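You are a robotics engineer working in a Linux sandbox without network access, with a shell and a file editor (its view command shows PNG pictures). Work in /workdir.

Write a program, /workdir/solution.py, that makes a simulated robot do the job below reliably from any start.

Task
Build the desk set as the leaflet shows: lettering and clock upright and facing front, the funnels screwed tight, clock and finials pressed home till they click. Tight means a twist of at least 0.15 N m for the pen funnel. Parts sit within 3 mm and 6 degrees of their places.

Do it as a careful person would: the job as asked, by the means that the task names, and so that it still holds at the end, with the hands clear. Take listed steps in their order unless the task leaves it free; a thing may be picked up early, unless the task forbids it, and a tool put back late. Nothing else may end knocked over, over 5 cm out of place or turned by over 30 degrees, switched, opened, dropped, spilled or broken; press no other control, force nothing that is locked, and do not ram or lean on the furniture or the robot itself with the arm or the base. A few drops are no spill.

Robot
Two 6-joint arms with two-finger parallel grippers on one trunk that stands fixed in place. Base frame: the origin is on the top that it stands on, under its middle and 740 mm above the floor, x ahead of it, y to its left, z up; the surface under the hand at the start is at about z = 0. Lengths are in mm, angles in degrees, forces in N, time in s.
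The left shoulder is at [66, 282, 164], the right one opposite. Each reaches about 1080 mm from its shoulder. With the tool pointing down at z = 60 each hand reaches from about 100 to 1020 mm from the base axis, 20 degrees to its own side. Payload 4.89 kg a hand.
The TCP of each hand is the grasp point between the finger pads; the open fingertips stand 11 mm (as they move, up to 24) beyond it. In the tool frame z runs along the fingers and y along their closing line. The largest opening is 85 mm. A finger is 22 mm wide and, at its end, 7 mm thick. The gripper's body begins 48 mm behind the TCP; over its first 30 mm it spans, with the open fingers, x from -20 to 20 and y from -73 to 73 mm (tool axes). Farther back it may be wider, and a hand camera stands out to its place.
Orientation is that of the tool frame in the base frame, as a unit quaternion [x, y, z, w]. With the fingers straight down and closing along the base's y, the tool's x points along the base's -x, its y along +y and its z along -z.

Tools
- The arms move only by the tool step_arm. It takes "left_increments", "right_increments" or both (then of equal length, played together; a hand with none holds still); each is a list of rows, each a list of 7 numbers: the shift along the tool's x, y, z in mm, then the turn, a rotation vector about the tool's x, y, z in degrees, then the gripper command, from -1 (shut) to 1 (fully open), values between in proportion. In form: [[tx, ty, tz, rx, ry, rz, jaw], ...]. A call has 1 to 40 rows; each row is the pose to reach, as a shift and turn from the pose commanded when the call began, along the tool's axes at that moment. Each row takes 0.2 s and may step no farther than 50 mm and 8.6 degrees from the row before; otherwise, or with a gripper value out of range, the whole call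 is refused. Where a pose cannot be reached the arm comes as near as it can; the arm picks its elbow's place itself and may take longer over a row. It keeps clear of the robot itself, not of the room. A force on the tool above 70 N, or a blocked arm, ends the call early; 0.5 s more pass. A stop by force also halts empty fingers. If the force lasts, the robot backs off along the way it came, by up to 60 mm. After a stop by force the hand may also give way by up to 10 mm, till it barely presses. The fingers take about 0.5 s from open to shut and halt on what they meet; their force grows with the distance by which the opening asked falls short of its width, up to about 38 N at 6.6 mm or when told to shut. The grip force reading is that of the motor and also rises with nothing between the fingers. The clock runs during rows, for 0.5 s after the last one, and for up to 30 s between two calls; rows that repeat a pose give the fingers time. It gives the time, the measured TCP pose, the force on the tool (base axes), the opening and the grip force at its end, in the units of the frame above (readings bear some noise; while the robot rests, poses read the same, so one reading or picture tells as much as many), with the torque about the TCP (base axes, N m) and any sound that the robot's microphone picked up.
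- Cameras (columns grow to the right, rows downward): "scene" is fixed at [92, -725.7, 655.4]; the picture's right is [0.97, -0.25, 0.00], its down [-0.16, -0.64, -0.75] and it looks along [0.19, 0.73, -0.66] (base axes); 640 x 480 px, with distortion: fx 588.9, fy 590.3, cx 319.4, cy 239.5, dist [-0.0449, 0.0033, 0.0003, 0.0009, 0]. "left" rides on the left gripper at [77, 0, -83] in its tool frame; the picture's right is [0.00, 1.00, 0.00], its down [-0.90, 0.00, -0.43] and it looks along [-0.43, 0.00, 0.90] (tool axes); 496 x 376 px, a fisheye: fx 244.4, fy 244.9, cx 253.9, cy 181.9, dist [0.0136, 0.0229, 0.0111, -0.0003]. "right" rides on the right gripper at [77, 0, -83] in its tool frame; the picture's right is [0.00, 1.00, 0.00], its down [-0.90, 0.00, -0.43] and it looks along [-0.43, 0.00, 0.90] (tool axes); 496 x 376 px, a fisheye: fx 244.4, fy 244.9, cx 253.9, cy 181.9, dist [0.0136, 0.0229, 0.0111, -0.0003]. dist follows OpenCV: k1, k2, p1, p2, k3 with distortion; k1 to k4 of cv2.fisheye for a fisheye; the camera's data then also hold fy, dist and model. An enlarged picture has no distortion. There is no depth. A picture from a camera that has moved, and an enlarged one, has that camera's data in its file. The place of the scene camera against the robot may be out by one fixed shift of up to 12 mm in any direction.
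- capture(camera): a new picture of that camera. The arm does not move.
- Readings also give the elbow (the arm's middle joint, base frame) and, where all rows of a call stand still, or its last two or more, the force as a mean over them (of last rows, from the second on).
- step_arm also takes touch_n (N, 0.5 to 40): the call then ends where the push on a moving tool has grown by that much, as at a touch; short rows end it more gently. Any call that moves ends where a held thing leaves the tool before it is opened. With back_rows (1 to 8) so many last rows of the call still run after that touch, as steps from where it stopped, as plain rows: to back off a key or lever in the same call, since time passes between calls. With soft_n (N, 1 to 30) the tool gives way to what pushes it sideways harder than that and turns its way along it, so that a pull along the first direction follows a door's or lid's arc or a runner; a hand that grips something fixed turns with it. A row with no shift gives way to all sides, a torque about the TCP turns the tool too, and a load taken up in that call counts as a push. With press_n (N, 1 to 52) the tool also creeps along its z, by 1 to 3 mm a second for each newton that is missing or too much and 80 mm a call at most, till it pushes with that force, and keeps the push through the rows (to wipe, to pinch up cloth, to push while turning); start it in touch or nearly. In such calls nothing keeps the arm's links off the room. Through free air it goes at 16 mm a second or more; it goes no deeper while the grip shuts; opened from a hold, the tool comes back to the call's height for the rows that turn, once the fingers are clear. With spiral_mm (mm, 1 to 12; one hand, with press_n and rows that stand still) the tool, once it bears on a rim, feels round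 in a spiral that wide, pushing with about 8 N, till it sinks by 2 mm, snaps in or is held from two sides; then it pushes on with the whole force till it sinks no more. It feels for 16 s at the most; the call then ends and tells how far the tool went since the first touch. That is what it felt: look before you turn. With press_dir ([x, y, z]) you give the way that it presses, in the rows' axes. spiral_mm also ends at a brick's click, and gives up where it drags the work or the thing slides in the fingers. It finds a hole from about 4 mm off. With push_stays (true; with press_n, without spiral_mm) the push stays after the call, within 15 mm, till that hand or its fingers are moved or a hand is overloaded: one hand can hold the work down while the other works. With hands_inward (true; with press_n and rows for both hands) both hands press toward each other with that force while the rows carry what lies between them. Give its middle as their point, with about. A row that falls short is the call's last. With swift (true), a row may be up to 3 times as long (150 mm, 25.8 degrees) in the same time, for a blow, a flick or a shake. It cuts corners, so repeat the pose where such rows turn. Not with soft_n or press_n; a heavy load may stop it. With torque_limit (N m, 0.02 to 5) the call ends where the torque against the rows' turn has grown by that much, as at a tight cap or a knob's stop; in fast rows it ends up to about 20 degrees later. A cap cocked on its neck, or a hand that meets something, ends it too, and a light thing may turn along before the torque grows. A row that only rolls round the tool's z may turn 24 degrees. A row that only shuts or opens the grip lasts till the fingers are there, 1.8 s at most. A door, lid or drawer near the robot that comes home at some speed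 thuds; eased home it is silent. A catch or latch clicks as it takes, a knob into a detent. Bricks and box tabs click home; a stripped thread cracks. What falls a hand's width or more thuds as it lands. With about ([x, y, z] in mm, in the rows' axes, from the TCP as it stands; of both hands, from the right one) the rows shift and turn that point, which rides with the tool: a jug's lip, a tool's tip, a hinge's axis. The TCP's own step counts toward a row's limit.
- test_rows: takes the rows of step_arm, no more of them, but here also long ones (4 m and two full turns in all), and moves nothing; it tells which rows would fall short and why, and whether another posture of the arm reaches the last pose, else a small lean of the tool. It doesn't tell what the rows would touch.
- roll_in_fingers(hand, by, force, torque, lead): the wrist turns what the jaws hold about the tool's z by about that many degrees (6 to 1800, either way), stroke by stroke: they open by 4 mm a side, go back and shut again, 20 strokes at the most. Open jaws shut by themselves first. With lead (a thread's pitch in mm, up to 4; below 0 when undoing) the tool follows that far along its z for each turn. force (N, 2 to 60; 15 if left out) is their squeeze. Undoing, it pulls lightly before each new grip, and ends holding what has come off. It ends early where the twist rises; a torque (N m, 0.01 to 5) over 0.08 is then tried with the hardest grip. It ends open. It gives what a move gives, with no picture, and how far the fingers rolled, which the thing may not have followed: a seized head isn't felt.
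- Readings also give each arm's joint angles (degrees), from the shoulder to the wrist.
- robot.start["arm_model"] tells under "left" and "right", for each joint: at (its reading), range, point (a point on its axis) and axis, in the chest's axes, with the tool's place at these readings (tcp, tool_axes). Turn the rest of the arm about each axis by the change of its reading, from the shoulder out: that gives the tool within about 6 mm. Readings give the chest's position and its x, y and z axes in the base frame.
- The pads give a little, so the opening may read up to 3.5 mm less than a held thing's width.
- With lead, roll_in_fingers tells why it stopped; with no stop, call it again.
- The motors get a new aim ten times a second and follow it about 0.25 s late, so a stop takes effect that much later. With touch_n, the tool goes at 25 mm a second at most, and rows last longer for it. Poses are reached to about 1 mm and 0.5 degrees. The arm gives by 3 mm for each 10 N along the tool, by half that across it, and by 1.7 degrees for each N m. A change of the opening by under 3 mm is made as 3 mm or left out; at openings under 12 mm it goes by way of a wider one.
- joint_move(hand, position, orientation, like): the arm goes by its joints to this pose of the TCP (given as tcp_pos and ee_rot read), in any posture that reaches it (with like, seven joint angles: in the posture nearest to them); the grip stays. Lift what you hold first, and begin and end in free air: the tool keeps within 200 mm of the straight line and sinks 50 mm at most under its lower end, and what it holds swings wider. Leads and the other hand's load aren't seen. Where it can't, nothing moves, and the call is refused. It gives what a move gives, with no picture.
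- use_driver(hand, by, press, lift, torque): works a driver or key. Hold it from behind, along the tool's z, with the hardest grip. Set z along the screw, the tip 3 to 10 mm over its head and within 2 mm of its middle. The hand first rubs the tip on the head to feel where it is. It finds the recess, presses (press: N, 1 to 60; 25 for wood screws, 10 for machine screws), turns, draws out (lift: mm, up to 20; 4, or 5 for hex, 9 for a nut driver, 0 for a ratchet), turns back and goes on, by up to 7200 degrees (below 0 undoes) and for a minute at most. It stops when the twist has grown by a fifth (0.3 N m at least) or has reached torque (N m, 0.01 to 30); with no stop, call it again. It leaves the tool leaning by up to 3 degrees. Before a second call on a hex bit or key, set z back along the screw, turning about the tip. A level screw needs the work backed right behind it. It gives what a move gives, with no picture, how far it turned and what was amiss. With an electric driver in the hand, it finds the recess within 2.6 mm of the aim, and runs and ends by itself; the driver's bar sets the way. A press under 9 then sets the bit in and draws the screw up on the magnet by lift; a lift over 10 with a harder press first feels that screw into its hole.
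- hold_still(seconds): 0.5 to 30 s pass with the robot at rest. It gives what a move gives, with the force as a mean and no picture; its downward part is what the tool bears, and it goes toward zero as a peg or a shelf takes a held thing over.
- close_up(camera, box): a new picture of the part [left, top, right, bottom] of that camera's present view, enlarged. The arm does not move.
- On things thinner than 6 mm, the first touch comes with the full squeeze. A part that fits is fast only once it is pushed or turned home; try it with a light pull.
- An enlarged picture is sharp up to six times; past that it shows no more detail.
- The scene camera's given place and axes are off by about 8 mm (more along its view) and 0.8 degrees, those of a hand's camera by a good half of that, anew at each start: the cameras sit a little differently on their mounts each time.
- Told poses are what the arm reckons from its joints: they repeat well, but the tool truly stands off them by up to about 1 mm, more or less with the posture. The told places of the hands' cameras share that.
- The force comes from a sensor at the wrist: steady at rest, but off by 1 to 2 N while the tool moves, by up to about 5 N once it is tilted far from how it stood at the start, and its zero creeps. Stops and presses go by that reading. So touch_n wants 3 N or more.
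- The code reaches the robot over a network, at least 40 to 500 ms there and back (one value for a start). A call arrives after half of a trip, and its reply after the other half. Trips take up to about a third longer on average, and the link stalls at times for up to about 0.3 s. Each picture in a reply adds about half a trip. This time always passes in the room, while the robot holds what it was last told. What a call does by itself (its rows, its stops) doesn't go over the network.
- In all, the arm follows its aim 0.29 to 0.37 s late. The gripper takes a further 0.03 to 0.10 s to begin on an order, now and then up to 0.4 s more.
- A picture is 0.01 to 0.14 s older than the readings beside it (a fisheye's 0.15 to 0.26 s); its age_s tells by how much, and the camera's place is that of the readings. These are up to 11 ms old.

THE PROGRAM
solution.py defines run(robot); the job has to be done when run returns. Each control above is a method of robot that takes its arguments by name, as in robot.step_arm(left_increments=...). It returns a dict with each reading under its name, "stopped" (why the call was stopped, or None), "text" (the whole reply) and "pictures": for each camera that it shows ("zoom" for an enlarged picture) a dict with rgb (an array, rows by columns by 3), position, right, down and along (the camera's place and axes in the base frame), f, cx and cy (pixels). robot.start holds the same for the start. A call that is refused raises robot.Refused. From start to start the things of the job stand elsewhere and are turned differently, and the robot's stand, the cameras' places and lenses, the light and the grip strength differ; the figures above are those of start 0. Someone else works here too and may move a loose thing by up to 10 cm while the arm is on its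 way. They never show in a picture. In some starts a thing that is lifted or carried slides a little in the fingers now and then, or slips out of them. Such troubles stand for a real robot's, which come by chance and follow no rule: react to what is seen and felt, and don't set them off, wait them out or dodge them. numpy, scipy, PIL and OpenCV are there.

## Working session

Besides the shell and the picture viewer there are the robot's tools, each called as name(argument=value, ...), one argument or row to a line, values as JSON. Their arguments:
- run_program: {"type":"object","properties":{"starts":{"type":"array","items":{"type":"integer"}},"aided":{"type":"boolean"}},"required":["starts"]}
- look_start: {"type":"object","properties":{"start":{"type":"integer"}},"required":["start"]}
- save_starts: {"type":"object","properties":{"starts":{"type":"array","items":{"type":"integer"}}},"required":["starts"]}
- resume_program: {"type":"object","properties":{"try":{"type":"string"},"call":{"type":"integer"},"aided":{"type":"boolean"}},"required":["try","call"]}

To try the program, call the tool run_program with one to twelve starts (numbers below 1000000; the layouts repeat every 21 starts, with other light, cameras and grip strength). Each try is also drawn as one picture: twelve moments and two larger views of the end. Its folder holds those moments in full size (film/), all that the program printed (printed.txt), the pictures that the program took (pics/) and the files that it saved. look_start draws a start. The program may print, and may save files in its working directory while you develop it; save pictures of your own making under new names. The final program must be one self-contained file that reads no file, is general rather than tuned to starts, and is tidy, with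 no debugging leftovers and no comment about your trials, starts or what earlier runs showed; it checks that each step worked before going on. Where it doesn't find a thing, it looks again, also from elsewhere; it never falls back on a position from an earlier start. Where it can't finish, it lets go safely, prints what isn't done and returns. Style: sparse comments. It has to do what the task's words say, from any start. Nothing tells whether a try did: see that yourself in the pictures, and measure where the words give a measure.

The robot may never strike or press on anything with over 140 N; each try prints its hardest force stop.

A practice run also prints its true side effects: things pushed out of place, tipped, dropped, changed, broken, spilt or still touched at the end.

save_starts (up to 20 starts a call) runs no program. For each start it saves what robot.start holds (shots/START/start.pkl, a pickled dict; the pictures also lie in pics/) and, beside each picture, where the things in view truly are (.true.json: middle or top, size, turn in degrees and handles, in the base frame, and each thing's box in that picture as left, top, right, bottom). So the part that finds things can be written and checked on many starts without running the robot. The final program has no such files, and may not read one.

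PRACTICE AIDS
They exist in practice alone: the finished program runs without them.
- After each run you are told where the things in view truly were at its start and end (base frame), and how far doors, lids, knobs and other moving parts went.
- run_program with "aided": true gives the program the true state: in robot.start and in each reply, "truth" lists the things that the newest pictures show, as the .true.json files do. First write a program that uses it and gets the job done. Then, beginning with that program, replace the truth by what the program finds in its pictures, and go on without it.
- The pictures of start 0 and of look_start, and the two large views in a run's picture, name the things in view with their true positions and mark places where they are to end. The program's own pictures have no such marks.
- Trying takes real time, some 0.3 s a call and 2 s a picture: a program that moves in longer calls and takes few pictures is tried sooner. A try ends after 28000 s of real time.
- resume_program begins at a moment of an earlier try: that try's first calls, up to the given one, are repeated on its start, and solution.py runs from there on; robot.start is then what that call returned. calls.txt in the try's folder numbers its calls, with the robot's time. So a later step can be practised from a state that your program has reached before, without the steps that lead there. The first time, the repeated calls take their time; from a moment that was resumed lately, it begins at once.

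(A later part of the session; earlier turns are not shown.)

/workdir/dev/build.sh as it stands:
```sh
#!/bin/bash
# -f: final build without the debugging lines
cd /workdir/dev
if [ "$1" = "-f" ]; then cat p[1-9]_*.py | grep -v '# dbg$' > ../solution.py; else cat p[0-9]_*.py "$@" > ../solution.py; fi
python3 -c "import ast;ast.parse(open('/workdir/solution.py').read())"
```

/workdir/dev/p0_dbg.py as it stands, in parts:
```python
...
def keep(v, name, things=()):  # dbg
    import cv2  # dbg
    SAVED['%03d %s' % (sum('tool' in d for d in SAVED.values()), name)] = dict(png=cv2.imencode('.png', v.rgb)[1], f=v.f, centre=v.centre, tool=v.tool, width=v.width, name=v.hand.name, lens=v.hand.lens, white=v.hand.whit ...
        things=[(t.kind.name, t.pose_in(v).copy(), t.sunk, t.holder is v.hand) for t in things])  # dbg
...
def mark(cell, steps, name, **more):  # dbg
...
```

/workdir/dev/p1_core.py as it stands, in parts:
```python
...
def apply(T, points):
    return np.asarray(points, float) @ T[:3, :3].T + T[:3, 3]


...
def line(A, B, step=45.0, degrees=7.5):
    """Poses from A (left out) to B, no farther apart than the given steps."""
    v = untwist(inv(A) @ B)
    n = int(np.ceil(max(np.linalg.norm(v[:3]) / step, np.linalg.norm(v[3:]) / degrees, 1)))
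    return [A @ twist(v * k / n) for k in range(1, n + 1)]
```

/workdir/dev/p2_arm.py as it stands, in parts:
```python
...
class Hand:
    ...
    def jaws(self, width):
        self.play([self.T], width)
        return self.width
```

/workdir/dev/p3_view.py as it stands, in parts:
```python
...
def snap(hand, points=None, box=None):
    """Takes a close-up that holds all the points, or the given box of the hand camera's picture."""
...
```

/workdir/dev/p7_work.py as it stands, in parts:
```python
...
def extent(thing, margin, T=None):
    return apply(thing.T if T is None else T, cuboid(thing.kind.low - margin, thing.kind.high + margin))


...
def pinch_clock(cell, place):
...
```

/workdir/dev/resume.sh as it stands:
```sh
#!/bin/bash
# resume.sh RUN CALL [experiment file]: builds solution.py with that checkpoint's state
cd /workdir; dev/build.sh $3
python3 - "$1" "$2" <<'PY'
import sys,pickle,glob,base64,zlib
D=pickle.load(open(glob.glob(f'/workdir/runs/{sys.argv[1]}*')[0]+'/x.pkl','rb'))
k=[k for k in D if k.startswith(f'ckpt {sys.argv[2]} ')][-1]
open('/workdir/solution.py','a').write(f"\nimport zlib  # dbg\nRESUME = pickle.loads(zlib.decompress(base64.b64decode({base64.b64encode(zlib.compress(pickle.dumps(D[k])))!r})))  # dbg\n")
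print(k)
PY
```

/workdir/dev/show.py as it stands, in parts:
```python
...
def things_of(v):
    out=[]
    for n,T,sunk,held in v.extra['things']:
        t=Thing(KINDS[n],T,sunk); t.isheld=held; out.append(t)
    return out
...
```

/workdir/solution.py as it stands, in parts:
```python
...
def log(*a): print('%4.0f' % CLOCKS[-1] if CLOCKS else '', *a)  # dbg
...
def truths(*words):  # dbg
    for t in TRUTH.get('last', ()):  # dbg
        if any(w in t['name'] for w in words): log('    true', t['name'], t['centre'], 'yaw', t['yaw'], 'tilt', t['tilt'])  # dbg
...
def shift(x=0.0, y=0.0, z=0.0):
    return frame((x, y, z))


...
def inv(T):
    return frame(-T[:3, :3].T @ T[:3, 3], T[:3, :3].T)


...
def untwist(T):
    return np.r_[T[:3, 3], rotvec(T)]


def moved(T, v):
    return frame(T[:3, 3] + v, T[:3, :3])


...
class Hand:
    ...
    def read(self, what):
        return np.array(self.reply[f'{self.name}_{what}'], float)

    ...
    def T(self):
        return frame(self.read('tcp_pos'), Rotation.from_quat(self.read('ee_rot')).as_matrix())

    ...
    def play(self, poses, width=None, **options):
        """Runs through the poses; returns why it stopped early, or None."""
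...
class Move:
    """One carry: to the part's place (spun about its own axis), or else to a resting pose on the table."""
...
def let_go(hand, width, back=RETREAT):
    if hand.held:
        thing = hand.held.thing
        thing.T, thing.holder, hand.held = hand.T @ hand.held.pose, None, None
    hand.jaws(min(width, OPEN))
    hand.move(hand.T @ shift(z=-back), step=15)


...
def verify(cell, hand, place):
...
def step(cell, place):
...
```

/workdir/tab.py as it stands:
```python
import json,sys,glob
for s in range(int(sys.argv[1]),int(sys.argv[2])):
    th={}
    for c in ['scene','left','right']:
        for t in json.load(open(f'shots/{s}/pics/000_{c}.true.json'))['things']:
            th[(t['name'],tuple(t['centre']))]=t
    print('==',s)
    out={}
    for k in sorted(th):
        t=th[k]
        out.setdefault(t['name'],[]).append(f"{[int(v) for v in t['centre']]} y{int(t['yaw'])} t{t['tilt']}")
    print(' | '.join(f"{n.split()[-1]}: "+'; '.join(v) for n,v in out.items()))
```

View /tmp/o.png

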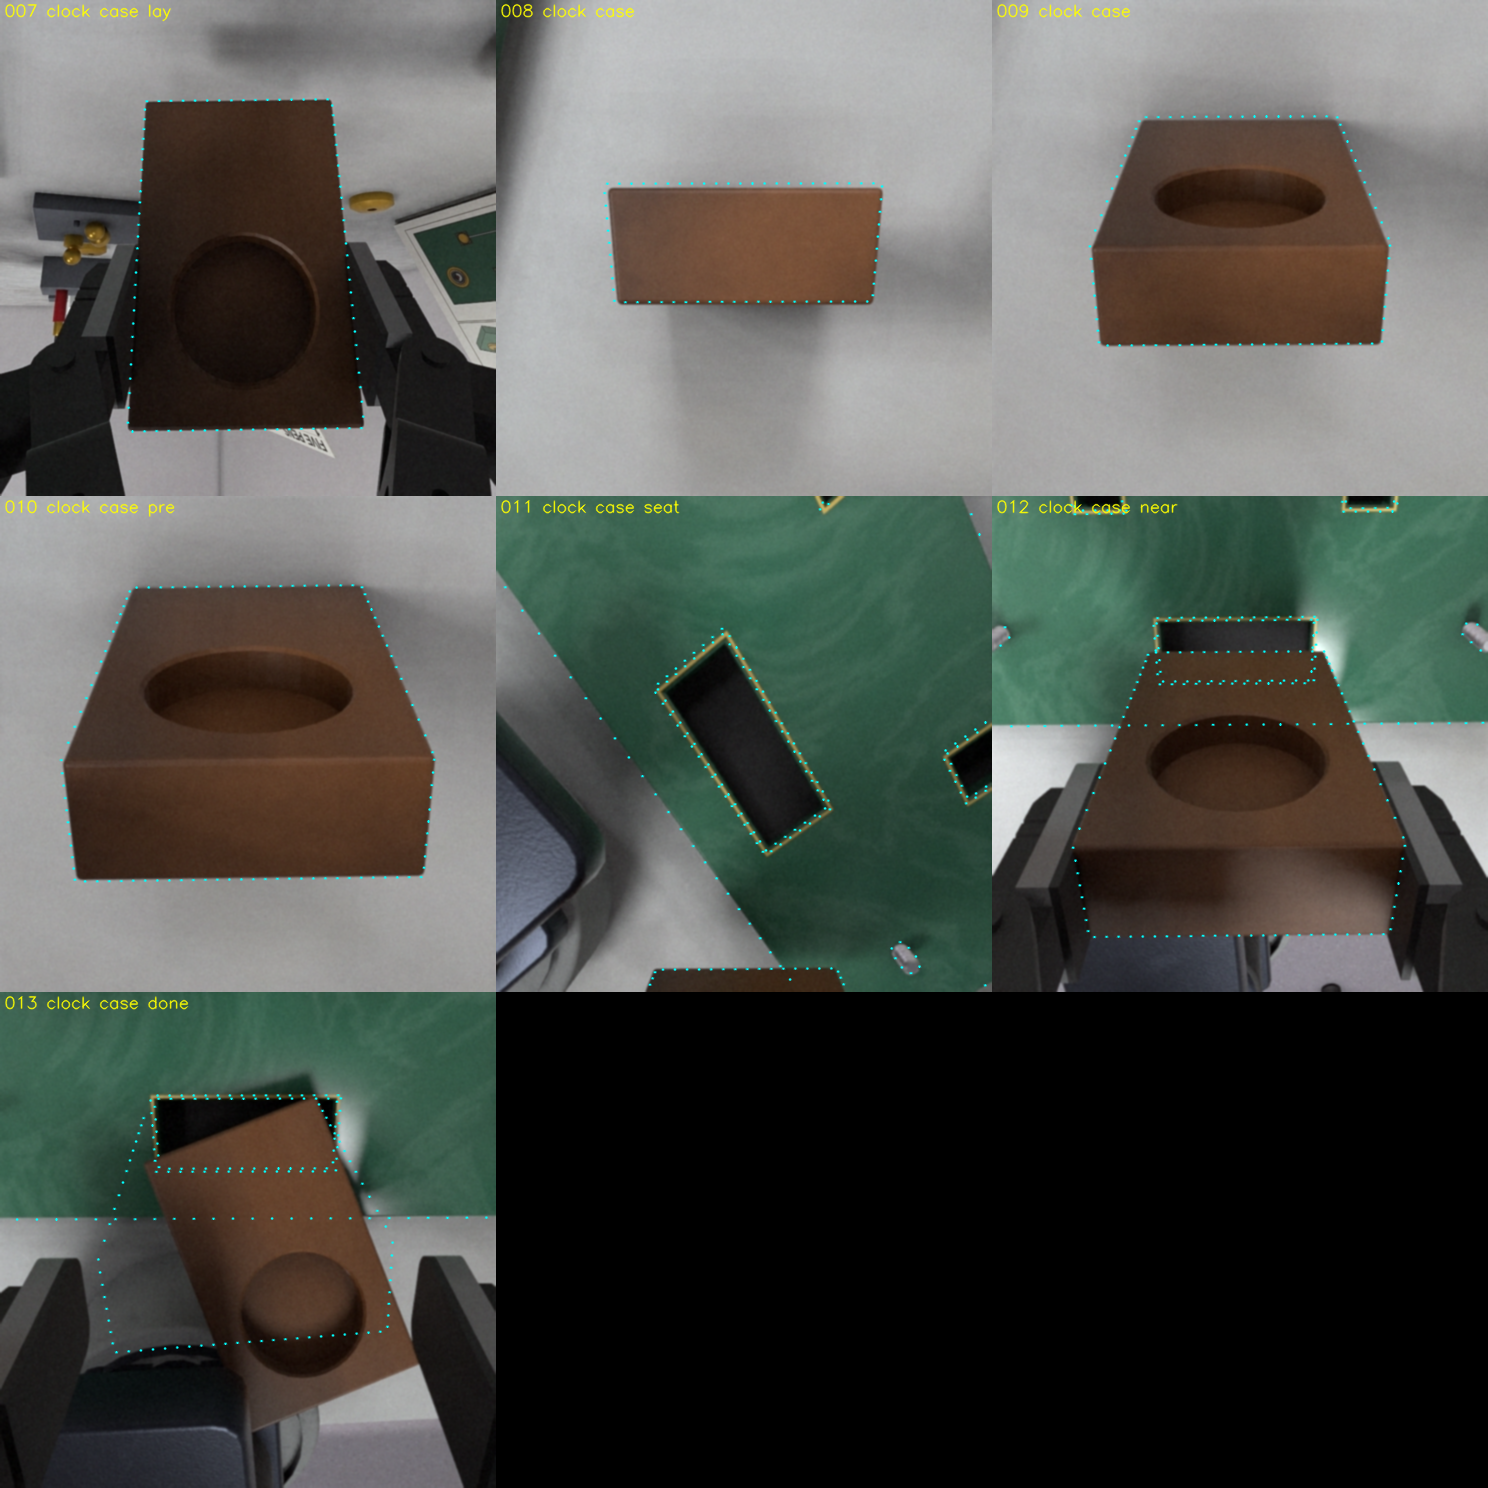

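```bash
cd /workdir; sed -i 's/t.isheld=held;/t.isheld=held; t.oriented=True;/' dev/show.py; cat > dev/xlib2.py <<'EOF'
def setup(cell, steps, more):
    hand = cell.hands[more['hand'] == 'right']; thing = hand.held.thing
    place = next(p for p in steps if not p.thing)
    move = Move(hand, thing.kind.grips[more['grip']], 9, more['spin'])
    return hand, thing, place, move, place.goal(cell.base) @ move.spin @ inv(hand.held.pose), cell.base.T[:3, :3] @ place.way
def show(hand, goal, text, why=None):
    extra = {k: v for k, v in hand.reply.items() if not k.startswith(('left', 'right', 'chest', 'text', 'truth', 'pictures', 'stopped')) and k != 't'}
    log(text, str(why)[:150], 'off', untwist(inv(goal) @ hand.T), 'F', hand.read('force'), 'M', hand.read('wrist_torque'), 'w', hand.width, extra)
EOF
cat > dev/x7.py <<'EOF'
def experiment(cell, steps, more):
    hand, thing, place, move, goal, way = setup(cell, steps, more)
    for off, opts in (((0,0),dict(press_n=8,spiral_mm=3)), ((1.5,0),dict(press_n=8,spiral_mm=3)), ((-1.5,0),dict(press_n=8,spiral_mm=3)), ((0,2),dict(press_n=8,spiral_mm=3)),
                      ((0,0),dict(press_n=10)), ((1.2,0),dict(press_n=10,soft_n=1)), ((-1.2,0),dict(press_n=10,soft_n=1)), ((0,0),dict(press_n=8,spiral_mm=3))):
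        g = goal @ shift(*off)
        for gap in (8, 2): hand.move(moved(g, -way * (place.depth + gap)), step=8)
        show(hand, goal, 'above')
        why = hand.play([hand.T] * (2 if 'spiral_mm' in opts else 8), **opts)
        show(hand, goal, f'{off} {opts}', why)
        if off == (0,0): print(hand.reply['text'][:600])
        end = hand.T
        hand.move(moved(hand.T, -way * 12), step=8)
    hand.move(end, step=3)
    let_go(hand, 65)
    thing.sunk, thing.seat, place.thing = place.sunk, cell.base, thing
    verify(cell, hand, place); truths('case', 'base')
    global STOP
    STOP = 'clock'
    step(cell, steps[1])
EOF
dev/resume.sh 016 112 "xlib2.py x7.py" 2>&1 | tail -1; sed -i 's/dev\/build.sh $3/dev\/build.sh $3 $4/' dev/resume.sh; grep -c experiment solution.py; sed -n 110,113p runs/016_start3/calls.txt
```

```text
ckpt 112 near clock case
2
110 204.9 s close_up
111 208.2 s step_arm
112 208.2 s close_up
113 210.3 s step_arm
```

resume_program(
  try="016_start3",
  call=112,
  aided=true,
)

```text
start 3: the program ran to its end; ended at 348 s after 54 calls; force stops 0; side effects: desk clock is still touched; picture: runs/017_start3/film.png
truly, at the start (base frame, mm): marble base middle [135.0, -31.0, 20.0], turned 86.0 degrees; brass rosette middle [448.0, -121.0, 5.0], turned 38.0 degrees; desk pen middle [350.0, 237.0, 81.0], turned -98.0 degrees; slotted pillar middle [202.0, 260.0, 51.0], turned -98.0 degrees; brass rosette middle [265.0, -367.0, 5.0], turned 14.0 degrees; desk pen middle [344.0, 183.0, 81.0], turned -98.0 degrees; slotted pillar middle [194.0, 204.0, 51.0], turned 172.0 degrees; engraved sign middle [272.0, 222.0, 41.0], turned -98.0 degrees; clock case middle [271.0, 67.0, 11.0], turned 5.0 degrees; pen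 funnel middle [384.0, -207.0, 42.0], turned -90.0 degrees; ball finial middle [259.0, -210.0, 19.0], turned 22.0 degrees; pen funnel middle [384.0, -263.0, 42.0], turned -90.0 degrees; ball finial middle [244.0, -263.0, 25.0], turned -90.0 degrees; clock insert middle [386.0, 68.0, 9.0], turned 61.0 degrees; desk set leaflet middle [614.0, 36.0, 133.0], turned -93.0 degrees; trim board middle [314.0, -235.0, 11.0], turned -90.0 degrees
truly, at the end (base frame, mm): marble base middle [135.0, -31.0, 20.0], turned 86.0 degrees; brass rosette middle [448.0, -121.0, 5.0], turned 38.0 degrees; desk pen middle [350.0, 237.0, 81.0], turned -98.0 degrees; slotted pillar middle [202.0, 260.0, 51.0], turned -98.0 degrees; brass rosette middle [265.0, -367.0, 5.0], turned 14.0 degrees; desk pen middle [344.0, 183.0, 81.0], turned -98.0 degrees; slotted pillar middle [194.0, 204.0, 51.0], turned 172.0 degrees; engraved sign middle [272.0, 222.0, 41.0], turned -98.0 degrees; clock case middle [108.0, -30.0, 56.0], turned 86.0 degrees; pen funnel middle [384.0, -207.0, 42.0], turned -90.0 degrees; ball finial middle [259.0, -210.0, 19.0], turned 22.0 degrees; pen funnel middle [384.0, -263.0, 42.0], turned -90.0 degrees; ball finial middle [244.0, -263.0, 25.0], turned -90.0 degrees; clock insert middle [134.0, -32.0, 71.0], turned 86.0 degrees; trim board middle [314.0, -235.0, 11.0], turned -90.0 degrees; desk set rack middle [272.0, 222.0, 18.0], turned -98.0 degrees
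_gripper_width: 65.2
right_grasp_force: 0.0
right_joint angles: [-1
 287 above None off [  1.02   0.07 -11.27  -0.17   0.03  -0.18] F [-0.5  0.5  0. ] M [-0.07 -0.1  -0.01] w 56.0 {}
 289 (1.2, 0) {'press_n': 10, 'soft_n': 1} None off [ 0.46 -0.81  3.53 -0.06 -0.09 -0.18] F [-1.   0.5  2.1] M [-0.02 -0.05 -0.02] w 56.0 {}
 294 above None off [ -0.13  -0.56 -12.37   0.4    0.01   0.39] F [-0.1  0.5 -0.1] M [-0.06 -0.05  0.  ] w 56.0 {}
 296 (-1.2, 0) {'press_n': 10, 'soft_n': 1} None off [ 0.09 -0.39  3.53  0.29  0.13  0.39] F [-0.5  3.   9.2] M [-0.02 -0.08 -0.01] w 56.0 {}
 300 above None off [  0.13   0.33 -11.87  -0.17   0.03  -0.18] F [-0.1  0.4 -0.4] M [-0.04 -0.03 -0.02] w 56.0 {}
 304     reply the left tool went since the first touch [0.0, -0.2, -8.8]
 304 (0, 0) {'press_n': 8, 'spiral_mm': 3} stopped in row 2 (left hand): it sank and bears again, or is held from two sides; the commanded pose is now the measured one off [-0.07  0.22  3.73  0.29  0.13  0.05] F [0.1 0.5 1.1] M [-0.04 -0.01 -0.02] w 56.0 {'the left tool went since the first touch': [0.0, -0.2, -8.8]}
t: 303.5
left_tcp_pos: [108.9, -30.7, 88.5]
left_ee_rot: [0.999, -0.033, 0.001, -0.002]
left_force: [0.1, 0.5, 1.1]
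left_mean force: [-0.21, 1.49, 3.45]
left_wrist_torque: [-0.04, -0.01, -0.02]
left_gripper_width: 56.0
left_grasp_force: 24.6
left_joint angles: [66.7, 5.0, 0.0, 125.9, 130.8, 90.2, -117.0]
left_elbow: [67.9, 383.0, 587.1]
right_tcp_pos: [278.1, -355.8, 441.5]
right_ee_rot: [0.173, 0.985, -0.002, 0.001]
right_force: [0.5, 0.2, -0.1]
right_mean force: [0.26, 0.25, -0.08]
right_wrist_torque: [-0.04, 0.07, 0.02]
right_gripper_width: 65.2
right_grasp_force: 0.0
right_joint angles: [-
 310   verify [-1.53 -0.54 -1.09] tilt 0.7 share 0.86
 310     true marble base [135.0, -31.0, 20.0] yaw 86.0 tilt 0
 310     true clock case [108.0, -30.0, 56.0] yaw 86.0 tilt 90
 326   examined clock right [1.0] [-0.36  1.15  0.05]
 326   at [386.49  68.15   9.29] axis [-0. -0.  1.] yaw 60.8 share 1.00 True
 326 clock right cost 12 tilt 42 to place
 333   pre-grasp [-0.57 -0.14  0.29 -0.02  0.05  0.05] share 1.00
 337   feel None left 0.42 off [ 0.57 -0.17 -0.44 -0.07 -0.25  0.18] F [-1.8  0.7 -0.8] 
 339   width 44.8 24.9 F [-1.8  0.4 -0.8]
 341 ckpt 162 held clock
 346   seat clock case [ 0.12  0.95  0.39 -0.2  -0.05  0.34] share 0.85
 348   load [-0.93  0.15 -0.59  0.19 -0.34 -0.03] share 0.86 44.8
 348   seat clock case [ 0.   -1.04  1.08 -0.08  0.03  0.09] share 0.84
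 348 ckpt 166 near clock
```

```bash
cd /workdir; grep -E '^ +[0-9]+ ' runs/017_start3/printed.txt | cut -c1-330 | head -18; ./py dev/show.py 017 0,3-5
```

```text
 211 above None off [ -0.1   -0.06 -11.97   0.05  -0.32  -0.18] F [-0.6  0.   0.2] M [ 0.02 -0.1  -0.02] w 56.0 {}
 230     reply the left tool went since the first touch [-1.6, -1.8, -0.7]
 230 (0, 0) {'press_n': 8, 'spiral_mm': 3} None off [-1.68  1.73  2.13  1.58  0.89 -0.29] F [1.3 0.9 6.6] M [-0.2  -0.16  0.  ] w 56.0 {'the left tool went since the first touch': [-1.6, -1.8, -0.7]}
 234 above None off [  1.91  -0.09 -11.77   0.06  -0.1    0.05] F [-0.3  0.  -0.1] M [ 0.01 -0.07 -0.01] w 56.0 {}
 240     reply the left tool went since the first touch [-2.1, 0.0, -10.1]
 240 (1.5, 0) {'press_n': 8, 'spiral_mm': 3} stopped in row 2 (left hand): it sank and bears again, or is held from two sides; the commanded pose is now the measured one off [-0.58  0.16  2.53  0.18  0.13 -0.18] F [-0.2  0.3  1.7] M [-0.03 -0.03 -0.01] w 56.0 {'the left tool went since the first touch': [-2.1, 0.0, -10.1]}
 245 above None off [ -1.51  -0.27 -12.47  -0.39   0.15   0.39] F [-0.2 -0.3 -0.1] M [ 0.05 -0.04 -0.02] w 56.0 {}
 254     reply the left tool went since the first touch [-0.5, 2.6, 0.6]
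 254 (-1.5, 0) {'press_n': 8, 'spiral_mm': 3} stopped in row 2 (left hand): it sank and bears again, or is held from two sides; the commanded pose is now the measured one off [-2.37 -2.73  2.12 -1.41  0.53 -0.75] F [ 0.  -0.8  2.1] M [-0.05 -0.06 -0.1 ] w 56.0 {'the left tool went since the first touch': [-0.5, 2.6, 0.6]}
 258 above None off [  0.35   2.22 -11.67  -0.06  -0.09   0.28] F [-0.4  0.2  0. ] M [-0.01 -0.08 -0.02] w 56.0 {}
 276     reply the left tool went since the first touch [0.2, -0.5, -1.2]
 276 (0, 2) {'press_n': 8, 'spiral_mm': 3} None off [ 0.59  2.7  -5.97 -0.63  0.04  0.85] F [-2.4 -0.9  8.8] M [-0.31  0.01 -0.07] w 56.0 {'the left tool went since the first touch': [0.2, -0.5, -1.2]}
 280 above None off [ -0.05  -0.86 -11.97  -0.05   0.02  -0.18] F [ 0.1  0.1 -0.2] M [ 0.    0.01 -0.01] w 56.0 {}
 282 (0, 0) {'press_n': 10} None off [ 0.   -0.18  3.83  0.18  0.24 -0.18] F [-0.9  3.  11.2] M [ 0.14 -0.09 -0.03] w 56.0 {}
 287 above None off [  1.02   0.07 -11.27  -0.17   0.03  -0.18] F [-0.5  0.5  0. ] M [-0.07 -0.1  -0.01] w 56.0 {}
 289 (1.2, 0) {'press_n': 10, 'soft_n': 1} None off [ 0.46 -0.81  3.53 -0.06 -0.09 -0.18] F [-1.   0.5  2.1] M [-0.02 -0.05 -0.02] w 56.0 {}
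 294 above None off [ -0.13  -0.56 -12.37   0.4    0.01   0.39] F [-0.1  0.5 -0.1] M [-0.06 -0.05  0.  ] w 56.0 {}
 296 (-1.2, 0) {'press_n': 10, 'soft_n': 1} None off [ 0.09 -0.39  3.53  0.29  0.13  0.39] F [-0.5  3.   9.2] M [-0.02 -0.08 -0.01] w 56.0 {}
```

View /tmp/o.png

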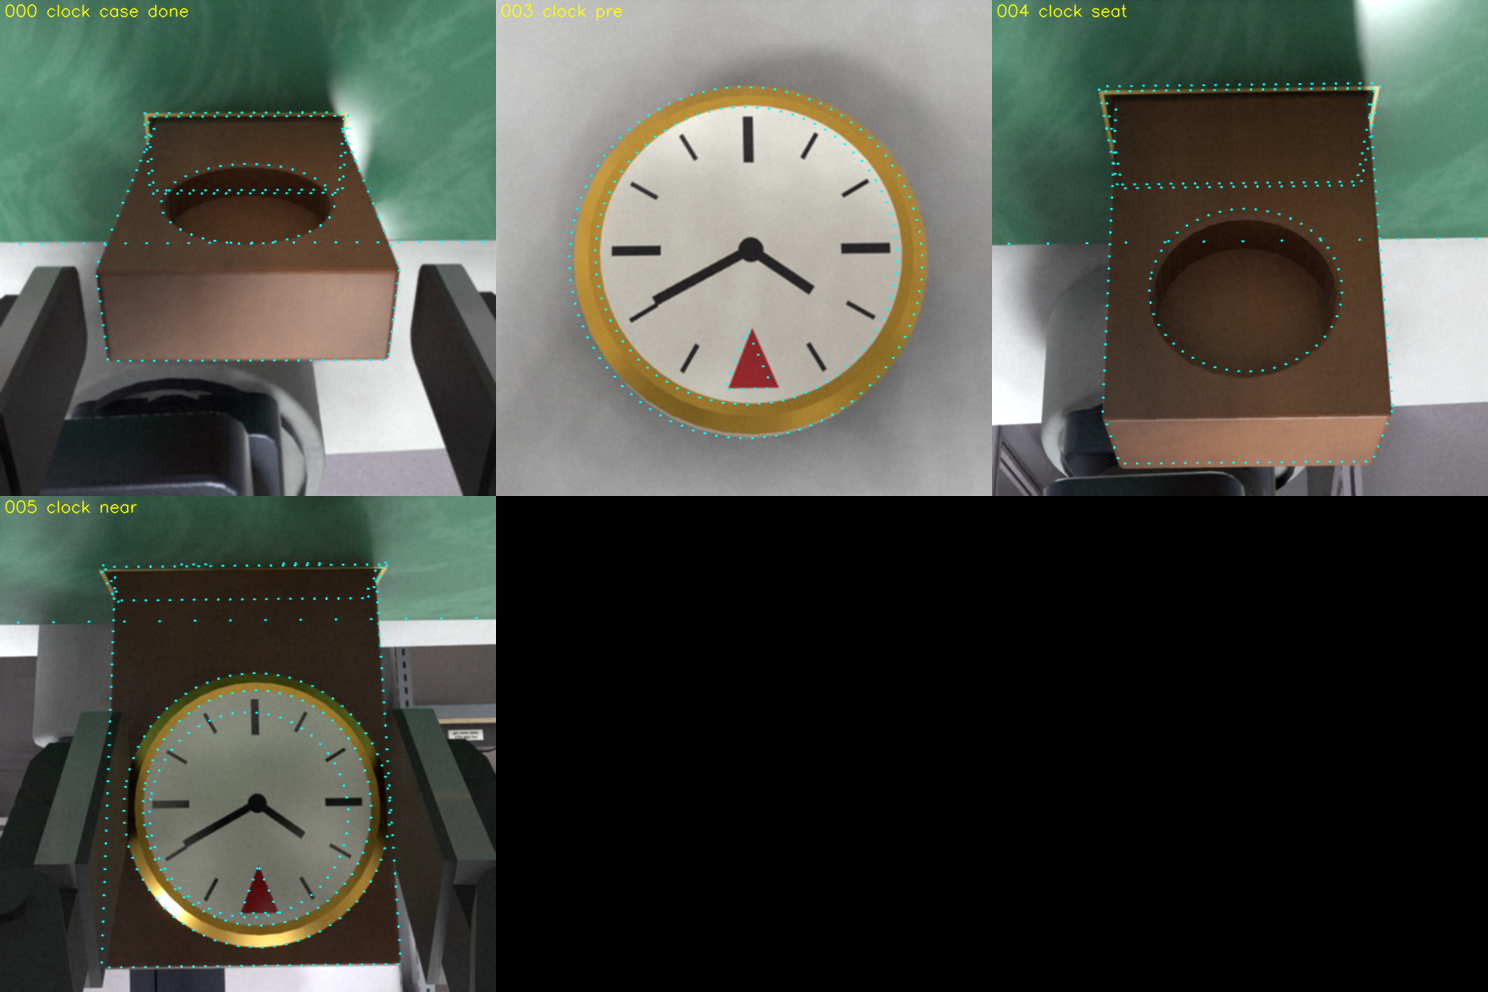

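```bash
cd /workdir; tail -2 runs/017_start3/calls.txt; cat > dev/x7.py <<'EOF'
def experiment(cell, steps, more):
    hand, thing, place, move, goal, way = setup(cell, steps, more)
    case = place.hosts[0].thing
    for gap in (5, 2): hand.move(moved(goal, -way * (place.depth + gap)), step=8)
    def state(text, why=None):
        off = inv(case.T)[:3, :3] @ (apply(hand.T @ hand.held.pose, (0, 0, 0)) - place.goal(cell.base)[:3, 3])
        log(text, why, 'clock off', off, 'F', inv(case.T)[:3, :3] @ hand.read('force'), 'w', hand.width, hand.sounds)
        v = snap(hand, extent(case, 25)); keep(v, text, cell.things); truths('clock', 'base')
    state('above')
    for n in (3, 5, 7, 10, 13, 16, 20, 25):
        why = hand.play([hand.T] * 8, press_n=n, soft_n=1, press_dir=[float(v) for v in hand.T[:3, :3].T @ way])
        state(f'press {n}', why)
        if hand.sounds: break
    print(hand.reply['text'][:200])
EOF
dev/resume.sh 017 166 "xlib2.py x7.py"
```

```text
165 348.4 s step_arm
166 348.4 s close_up
ckpt 166 near clock
```

resume_program(
  try="017_start3",
  call=166,
  aided=true,
)

```text
start 3: the program ran to its end; ended at 370 s after 19 calls; force stops 0; side effects: desk clock is still touched; picture: runs/018_start3/film.png
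truly, at the start (base frame, mm): marble base middle [135.0, -31.0, 20.0], turned 86.0 degrees; brass rosette middle [448.0, -121.0, 5.0], turned 38.0 degrees; desk pen middle [350.0, 237.0, 81.0], turned -98.0 degrees; slotted pillar middle [202.0, 260.0, 51.0], turned -98.0 degrees; brass rosette middle [265.0, -367.0, 5.0], turned 14.0 degrees; desk pen middle [344.0, 183.0, 81.0], turned -98.0 degrees; slotted pillar middle [194.0, 204.0, 51.0], turned 172.0 degrees; engraved sign middle [272.0, 222.0, 41.0], turned -98.0 degrees; clock case middle [271.0, 67.0, 11.0], turned 5.0 degrees; pen funnel middle [384.0, -207.0, 42.0], turned -90.0 degrees; ball finial middle [259.0, -210.0, 19.0], turned 22.0 degrees; pen funnel middle [384.0, -263.0, 42.0], turned -90.0 degrees; ball finial middle [244.0, -263.0, 25.0], turned -90.0 degrees; clock insert middle [386.0, 68.0, 9.0], turned 61.0 degrees; desk set leaflet middle [614.0, 36.0, 133.0], turned -93.0 degrees; trim board middle [314.0, -235.0, 11.0], turned -90.0 degrees
truly, at the end (base frame, mm): marble base middle [128.0, -31.0, 30.0], turned 86.0 degrees; brass rosette middle [448.0, -121.0, 5.0], turned 38.0 degrees; desk pen middle [350.0, 237.0, 81.0], turned -98.0 degrees; slotted pillar middle [202.0, 260.0, 51.0], turned -98.0 degrees; brass rosette middle [265.0, -367.0, 5.0], turned 14.0 degrees; desk pen middle [344.0, 183.0, 81.0], turned -98.0 degrees; slotted pillar middle [194.0, 204.0, 51.0], turned 172.0 degrees; engraved sign middle [272.0, 222.0, 41.0], turned -98.0 degrees; clock case middle [84.0, -28.0, 59.0], turned 86.0 degrees; ball finial middle [259.0, -210.0, 19.0], turned 22.0 degrees; pen funnel middle [384.0, -263.0, 42.0], turned -90.0 degrees; ball finial middle [244.0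, -263.0, 25.0], turned -90.0 degrees; clock insert middle [88.0, -29.0, 80.0], turned 86.0 degrees; trim board middle [314.0, -235.0, 11.0], turned -90.0 degrees; desk set rack middle [272.0, 222.0, 18.0], turned -98.0 degrees
 86.0 tilt 0
 350     true clock case [108.0, -30.0, 56.0] yaw 86.0 tilt 90
 350     true clock insert [129.0, -32.0, 72.0] yaw 86.0 tilt 90
 353 press 3 None clock off [-0.13 -9.9   0.05] F [ 0.3  -3.38  2.02] w 44.8 
 353     true marble base [135.0, -31.0, 20.0] yaw 86.0 tilt 0
 353     true clock case [108.0, -30.0, 56.0] yaw 86.0 tilt 90
 353     true clock insert [130.0, -32.0, 72.0] yaw 86.0 tilt 90
 355 press 5 None clock off [-0.16 -7.8  -0.06] F [ 0.51 -3.47  1.92] w 44.8 
 355     true marble base [135.0, -31.0, 20.0] yaw 86.0 tilt 0
 355     true clock case [108.0, -30.0, 56.0] yaw 86.0 tilt 90
 355     true clock insert [128.0, -31.0, 72.0] yaw 86.0 tilt 90
 358 press 7 None clock off [-0.01 -3.68  0.42] F [ 0.22 -3.58  2.32] w 44.8 
 358     true marble base [135.0, -31.0, 20.0] yaw 86.0 tilt 0
 358     true clock case [108.0, -30.0, 56.0] yaw 86.0 tilt 90
 358     true clock insert [123.0, -31.0, 72.0] yaw 86.0 tilt 90
 360 press 10 None clock off [0.17 1.64 1.89] F [ 0.84 -5.73  5.33] w 44.8 
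 360     true marble base [135.0, -31.0, 20.0] yaw 86.0 tilt 0
 360     true clock case [106.0, -30.0, 57.0] yaw 86.0 tilt 85
 360     true clock insert [118.0, -31.0, 73.0] yaw 86.0 tilt 90
 363 press 13 None clock off [0.08 7.55 3.58] F [ 0.39 -9.88  2.95] w 44.8 
 363     true marble base [135.0, -31.0, 20.0] yaw 86.0 tilt 0
 363     true clock case [102.0, -30.0, 57.0] yaw 86.0 tilt 81
 363     true clock insert [112.0, -30.0, 75.0] yaw 86.0 tilt 81
 365 press 16 None clock off [ 0.08 10.55  4.81] F [ -0.01 -13.11   3.27] w 44.8 
 365     true marble base [134.0, -31.0, 20.0] yaw 86.0 tilt 0
 365     true clock case [100.0, -29.0, 57.0] yaw 86.0 tilt 78
 365     true clock insert [109.0, -30.0, 76.0] yaw 86.0 tilt 79
 368 press 20 None clock off [ 0.51 18.31  6.85] F [ -0.88 -13.65   5.77] w 44.8 
 368     true marble base [133.0, -31.0, 23.0] yaw 86.0 tilt 4
 368     true clock case [95.0, -29.0, 59.0] yaw 86.0 tilt 72
 368     true clock insert [102.0, -29.0, 78.0] yaw 86.0 tilt 73
 370 press 25 None clock off [ 0.49 32.76  8.84] F [ -0.17 -12.2    5.96] w 44.8 
 370     true marble base [128.0, -31.0, 30.0] yaw 86.0 tilt 12
 370     true clock case [84.0, -28.0, 59.0] yaw 86.0 tilt 63
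 370     true clock insert [88.0, -29.0, 80.0] yaw 86.0 tilt 63
t: 370.1
left_tcp_pos: [279.3, 357.6, 441.0]
left_ee_rot: [-0.17, 0.985, -0.001, -0.002]
left_force: [0.2, 0.1, -0.3]
left_mean force: [0.3, 0.15, -0.28]
left_wrist_torque: [0.0, 0.03, -0.04]
left_gri
```

```bash
cd /workdir
cat > dev/x7.py <<'EOF'
def experiment(cell, steps, more):
    hand, thing, place, move, goal, way = setup(cell, steps, more)
    case = place.hosts[0].thing
    for gap in (5, 2): hand.move(moved(goal, -way * (place.depth + gap)), step=8)
    def state(text, why=None):
        off = inv(case.T)[:3, :3] @ (apply(hand.T @ pose, (0, 0, 0)) - place.goal(cell.base)[:3, 3])
        log(text, why, 'clock off', off, 'F', inv(case.T)[:3, :3] @ hand.read('force'), 'w', hand.width, hand.sounds)
        v = snap(hand, extent(case, 25)); keep(v, text, cell.things); truths('clock', 'base')
    pose = hand.held.pose
    why = hand.play(line(hand.T, moved(goal, way * 1.5), 1.0), soft_n=1, touch_n=8)
    state('in', why)
    hand.jaws(54)
    state('open')
    let_go(hand, 54)
    state('back')
    thing.sunk, thing.seat, place.thing = place.sunk, cell.base, thing
    mark(cell, steps, 'released')
    hand = pinch_clock(cell, place)
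    state('end')
EOF
dev/resume.sh 017 166 "xlib2.py x7.py"
```

```text
ckpt 166 near clock
```

resume_program(
  try="017_start3",
  call=166,
  aided=true,
)

```text
start 3: the program ran to its end; ended at 386 s after 23 calls; force stops 0; side effects: none; picture: runs/019_start3/film.png
truly, at the start (base frame, mm): marble base middle [135.0, -31.0, 20.0], turned 86.0 degrees; brass rosette middle [448.0, -121.0, 5.0], turned 38.0 degrees; desk pen middle [350.0, 237.0, 81.0], turned -98.0 degrees; slotted pillar middle [202.0, 260.0, 51.0], turned -98.0 degrees; brass rosette middle [265.0, -367.0, 5.0], turned 14.0 degrees; desk pen middle [344.0, 183.0, 81.0], turned -98.0 degrees; slotted pillar middle [194.0, 204.0, 51.0], turned 172.0 degrees; engraved sign middle [272.0, 222.0, 41.0], turned -98.0 degrees; clock case middle [271.0, 67.0, 11.0], turned 5.0 degrees; pen funnel middle [384.0, -207.0, 42.0], turned -90.0 degrees; ball finial middle [259.0, -210.0, 19.0], turned 22.0 degrees; pen funnel middle [384.0, -263.0, 42.0], turned -90.0 degrees; ball finial middle [244.0, -263.0, 25.0], turned -90.0 degrees; clock insert middle [386.0, 68.0, 9.0], turned 61.0 degrees; desk set leaflet middle [614.0, 36.0, 133.0], turned -93.0 degrees; trim board middle [314.0, -235.0, 11.0], turned -90.0 degrees
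truly, at the end (base frame, mm): marble base middle [135.0, -31.0, 20.0], turned 86.0 degrees; brass rosette middle [448.0, -121.0, 5.0], turned 38.0 degrees; desk pen middle [350.0, 237.0, 81.0], turned -98.0 degrees; slotted pillar middle [202.0, 260.0, 51.0], turned -98.0 degrees; brass rosette middle [265.0, -367.0, 5.0], turned 14.0 degrees; desk pen middle [344.0, 183.0, 81.0], turned -98.0 degrees; slotted pillar middle [194.0, 204.0, 51.0], turned 172.0 degrees; engraved sign middle [272.0, 222.0, 41.0], turned -98.0 degrees; clock case middle [109.0, -30.0, 56.0], turned 86.0 degrees; pen funnel middle [384.0, -207.0, 42.0], turned -90.0 degrees; ball finial middle [259.0, -210.0, 19.0], turned 22.0 degrees; pen funnel middle [384.0, -263.0, 42.0], turned -90.0 degrees; ball finial middle [244.0, -263.0, 25.0], turned -90.0 degrees; clock insert middle [148.0, -32.0, 31.0], turned 81.0 degrees; trim board middle [314.0, -235.0, 11.0], turned -90.0 degrees; desk set rack middle [272.0, 222.0, 18.0], turned -98.0 degrees
 354 in None clock off [0.16 0.24 1.1 ] F [ 0.57 -6.15  4.63] w 44.8 
 354     true marble base [135.0, -31.0, 20.0] yaw 86.0 tilt 0
 354     true clock case [107.0, -30.0, 56.0] yaw 86.0 tilt 87
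 354     true clock insert [119.0, -31.0, 73.0] yaw 86.0 tilt 90
 355 open None clock off [-0.09  1.33 -0.11] F [ 0.41 -3.47  2.52] w 54.5 
 355     true marble base [135.0, -31.0, 20.0] yaw 86.0 tilt 0
 355     true clock case [109.0, -30.0, 56.0] yaw 87.0 tilt 90
 355     true clock insert [147.0, -32.0, 31.0] yaw 81.0 tilt 180
 358 back None clock off [ -0.06 -16.01  16.68] F [ 0.16 -2.68  2.61] w 54.5 
 358     true marble base [135.0, -31.0, 20.0] yaw 86.0 tilt 0
 358     true clock case [109.0, -30.0, 56.0] yaw 87.0 tilt 90
 358     true clock insert [147.0, -32.0, 31.0] yaw 81.0 tilt 180
 358 ckpt 175 released
 375   feel None left -0.24 off [ 0.06 -0.71  0.24  0.21 -0.12  0.27] F [-0.4 -0.3  0.9] 
 376   pinch 42.0 0.1 [-0.2 -0.1  0.6] 
 378   pinch 38.0 0.0 [-0.4 -0.1  0.6] 
 379   pinch 34.8 0.0 [-0.5 -0.2  0.7] 
 380   pinch 32.0 0.1 [-0.4  0.   0.8] 
 382   pinch 21.6 25.1 [-7.5 -0.1  0. ] 
 386 end None clock off [16.39 -1.28 38.13] F [ 0.39  0.12 -0.2 ] w 48.0 
 386     true marble base [135.0, -31.0, 20.0] yaw 86.0 tilt 0
 386     true clock case [109.0, -30.0, 56.0] yaw 86.0 tilt 90
 386     true clock insert [148.0, -32.0, 31.0] yaw 81.0 tilt 180
```

```bash
cd /workdir
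cat dev/tplan.py; cat dev/fake.py | head -60; python3 tab.py 0 20 | cut -c1-150 | grep -i -E "base|^[0-9]" | head -45
```

```text
from tfind import *
from fake import Fake
def world(n):
    c=Cell(Fake(n,S)); c.fixed=[]; tr=truth(n)
    for x in tr:
        k=NAMES.get(x['name']); p=np.array(x['centre'],float); yaw=x['yaw']
        if k in (None,RACK,BOARD): continue
        if k is CASE: T=upright(p*[1,1,0],yaw)@turn(Z,0)@k.rests[0]
        elif k is LEAFLET: T=upright(p*[1,1,0],yaw)
        elif x['tilt']>20: T=frame(p)@turn(Z,yaw+180)@turn(Y,-x['tilt'])@frame(-k.middle)
        else: T=upright(p,yaw)@frame(-k.middle)
        t=Thing(k,T,RACK_TOP if k in(PEN,PILLAR,SIGN) else -50); c.things.append(t)
        if k is BASE: c.base=t; t.T[2,3]=0
        if k is SIGN: c.things.append(Thing(RACK,upright(p*[1,1,0],yaw)))
    up=[x for x in tr if x['name'] in('ball finial','pen funnel') and x['tilt']==0]
    if up:
        x=up[0]; cands=[upright(np.array(x['centre'])*[1,1,0],x['yaw'])@shift(s*28,70 if x['name']=='ball finial' else -70) for s in(1,-1)]
        oth=np.mean([y['centre'] for y in tr if y['name'] in('ball finial','pen funnel')],0)
        c.things.append(Thing(BOARD,min(cands,key=lambda T:np.linalg.norm(T[:2,3]-oth[:2]))))
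    if not any(t.kind is LEAFLET for t in c.things): c.things.append(Thing(LEAFLET,upright((590,-80,0),-90)))
    b=[x for x in tr if x['name']=='barrel']
    if b: c.things.append(Thing(NEXT_DOOR,shift(310,b[0]['centre'][1]-10)@np.diag([1,-1,1,1])))
    return c
if __name__=='__main__':
  for n in map(int,sys.argv[1:]) if sys.argv[1:] else range(20):
    c=world(n); o=[]; t0=time.time()
    for pl in places():
        loose=[t for t in c.things if t.kind is pl.kind and t.seat is None]
        if not loose:
            o.append(pl.kind.name+' absent'); pl.thing=Thing(pl.kind,c.base.T@pl.pose,seat=1); c.things.append(pl.thing); continue
        t=loose[0]; s=pl.kind.name[-4:]+':'
        for k in range(4):
            try: m=plan(c,t,pl)
            except Trouble as e: s+='FAIL'; break
            s+=m.hand.name[0].upper()+'%d'%round(angle_between(-m.grip.tool[:3,2],Z))+('n' if m.spare<16 else '')
            if m.rest is None: break
            t.T=m.rest; t.sunk=-50; s+='>'
        t.T=pl.goal(c.base); t.seat=1; pl.thing=t; o.append(s)
    print(n,'%.0fs'%(time.time()-t0),' '.join(o),flush=True)
import pickle,numpy as np
from scipy.spatial.transform import Rotation
class Fake:
    """kinematic stand-in for offline planning tests"""
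    class Refused(Exception): pass
    def __init__(s,n,S):
        s.start=pickle.load(open(f'/workdir/shots/{n}/start.pkl','rb')); s.S=S; s.r=dict(s.start); s.calls=0; s.rows=0
        s.arms={k:S.Arm(s.start['arm_model'][k]['point'][0]) for k in('left','right')}
    def step_arm(s,**kw):
        S=s.S; r=dict(s.r); s.calls+=1
        for k in('left','right'):
            rows=kw.get(k+'_increments')
            if not rows: continue
            assert len(rows)<=40; s.rows+=len(rows)
            T=S.frame(r[k+'_tcp_pos'],Rotation.from_quat(r[k+'_ee_rot']).as_matrix()); A=T
            for row in rows:
                B=T@S.twist(np.array(row[:6])); v=S.untwist(S.inv(A)@B)
                assert np.linalg.norm(v[:3])<=50 and np.linalg.norm(v[3:])<=8.6,v
                A=B; q=s.arms[k].joints(B); assert q is not None
            r[k+'_tcp_pos']=list(B[:3,3]); r[k+'_ee_rot']=list(Rotation.from_matrix(B[:3,:3]).as_quat())
            r[k+'_joint angles']=list(np.insert(q,2,0)); r[k+'_gripper_width']=42.5*(row[6]+1)
        s.r=r; return r
```

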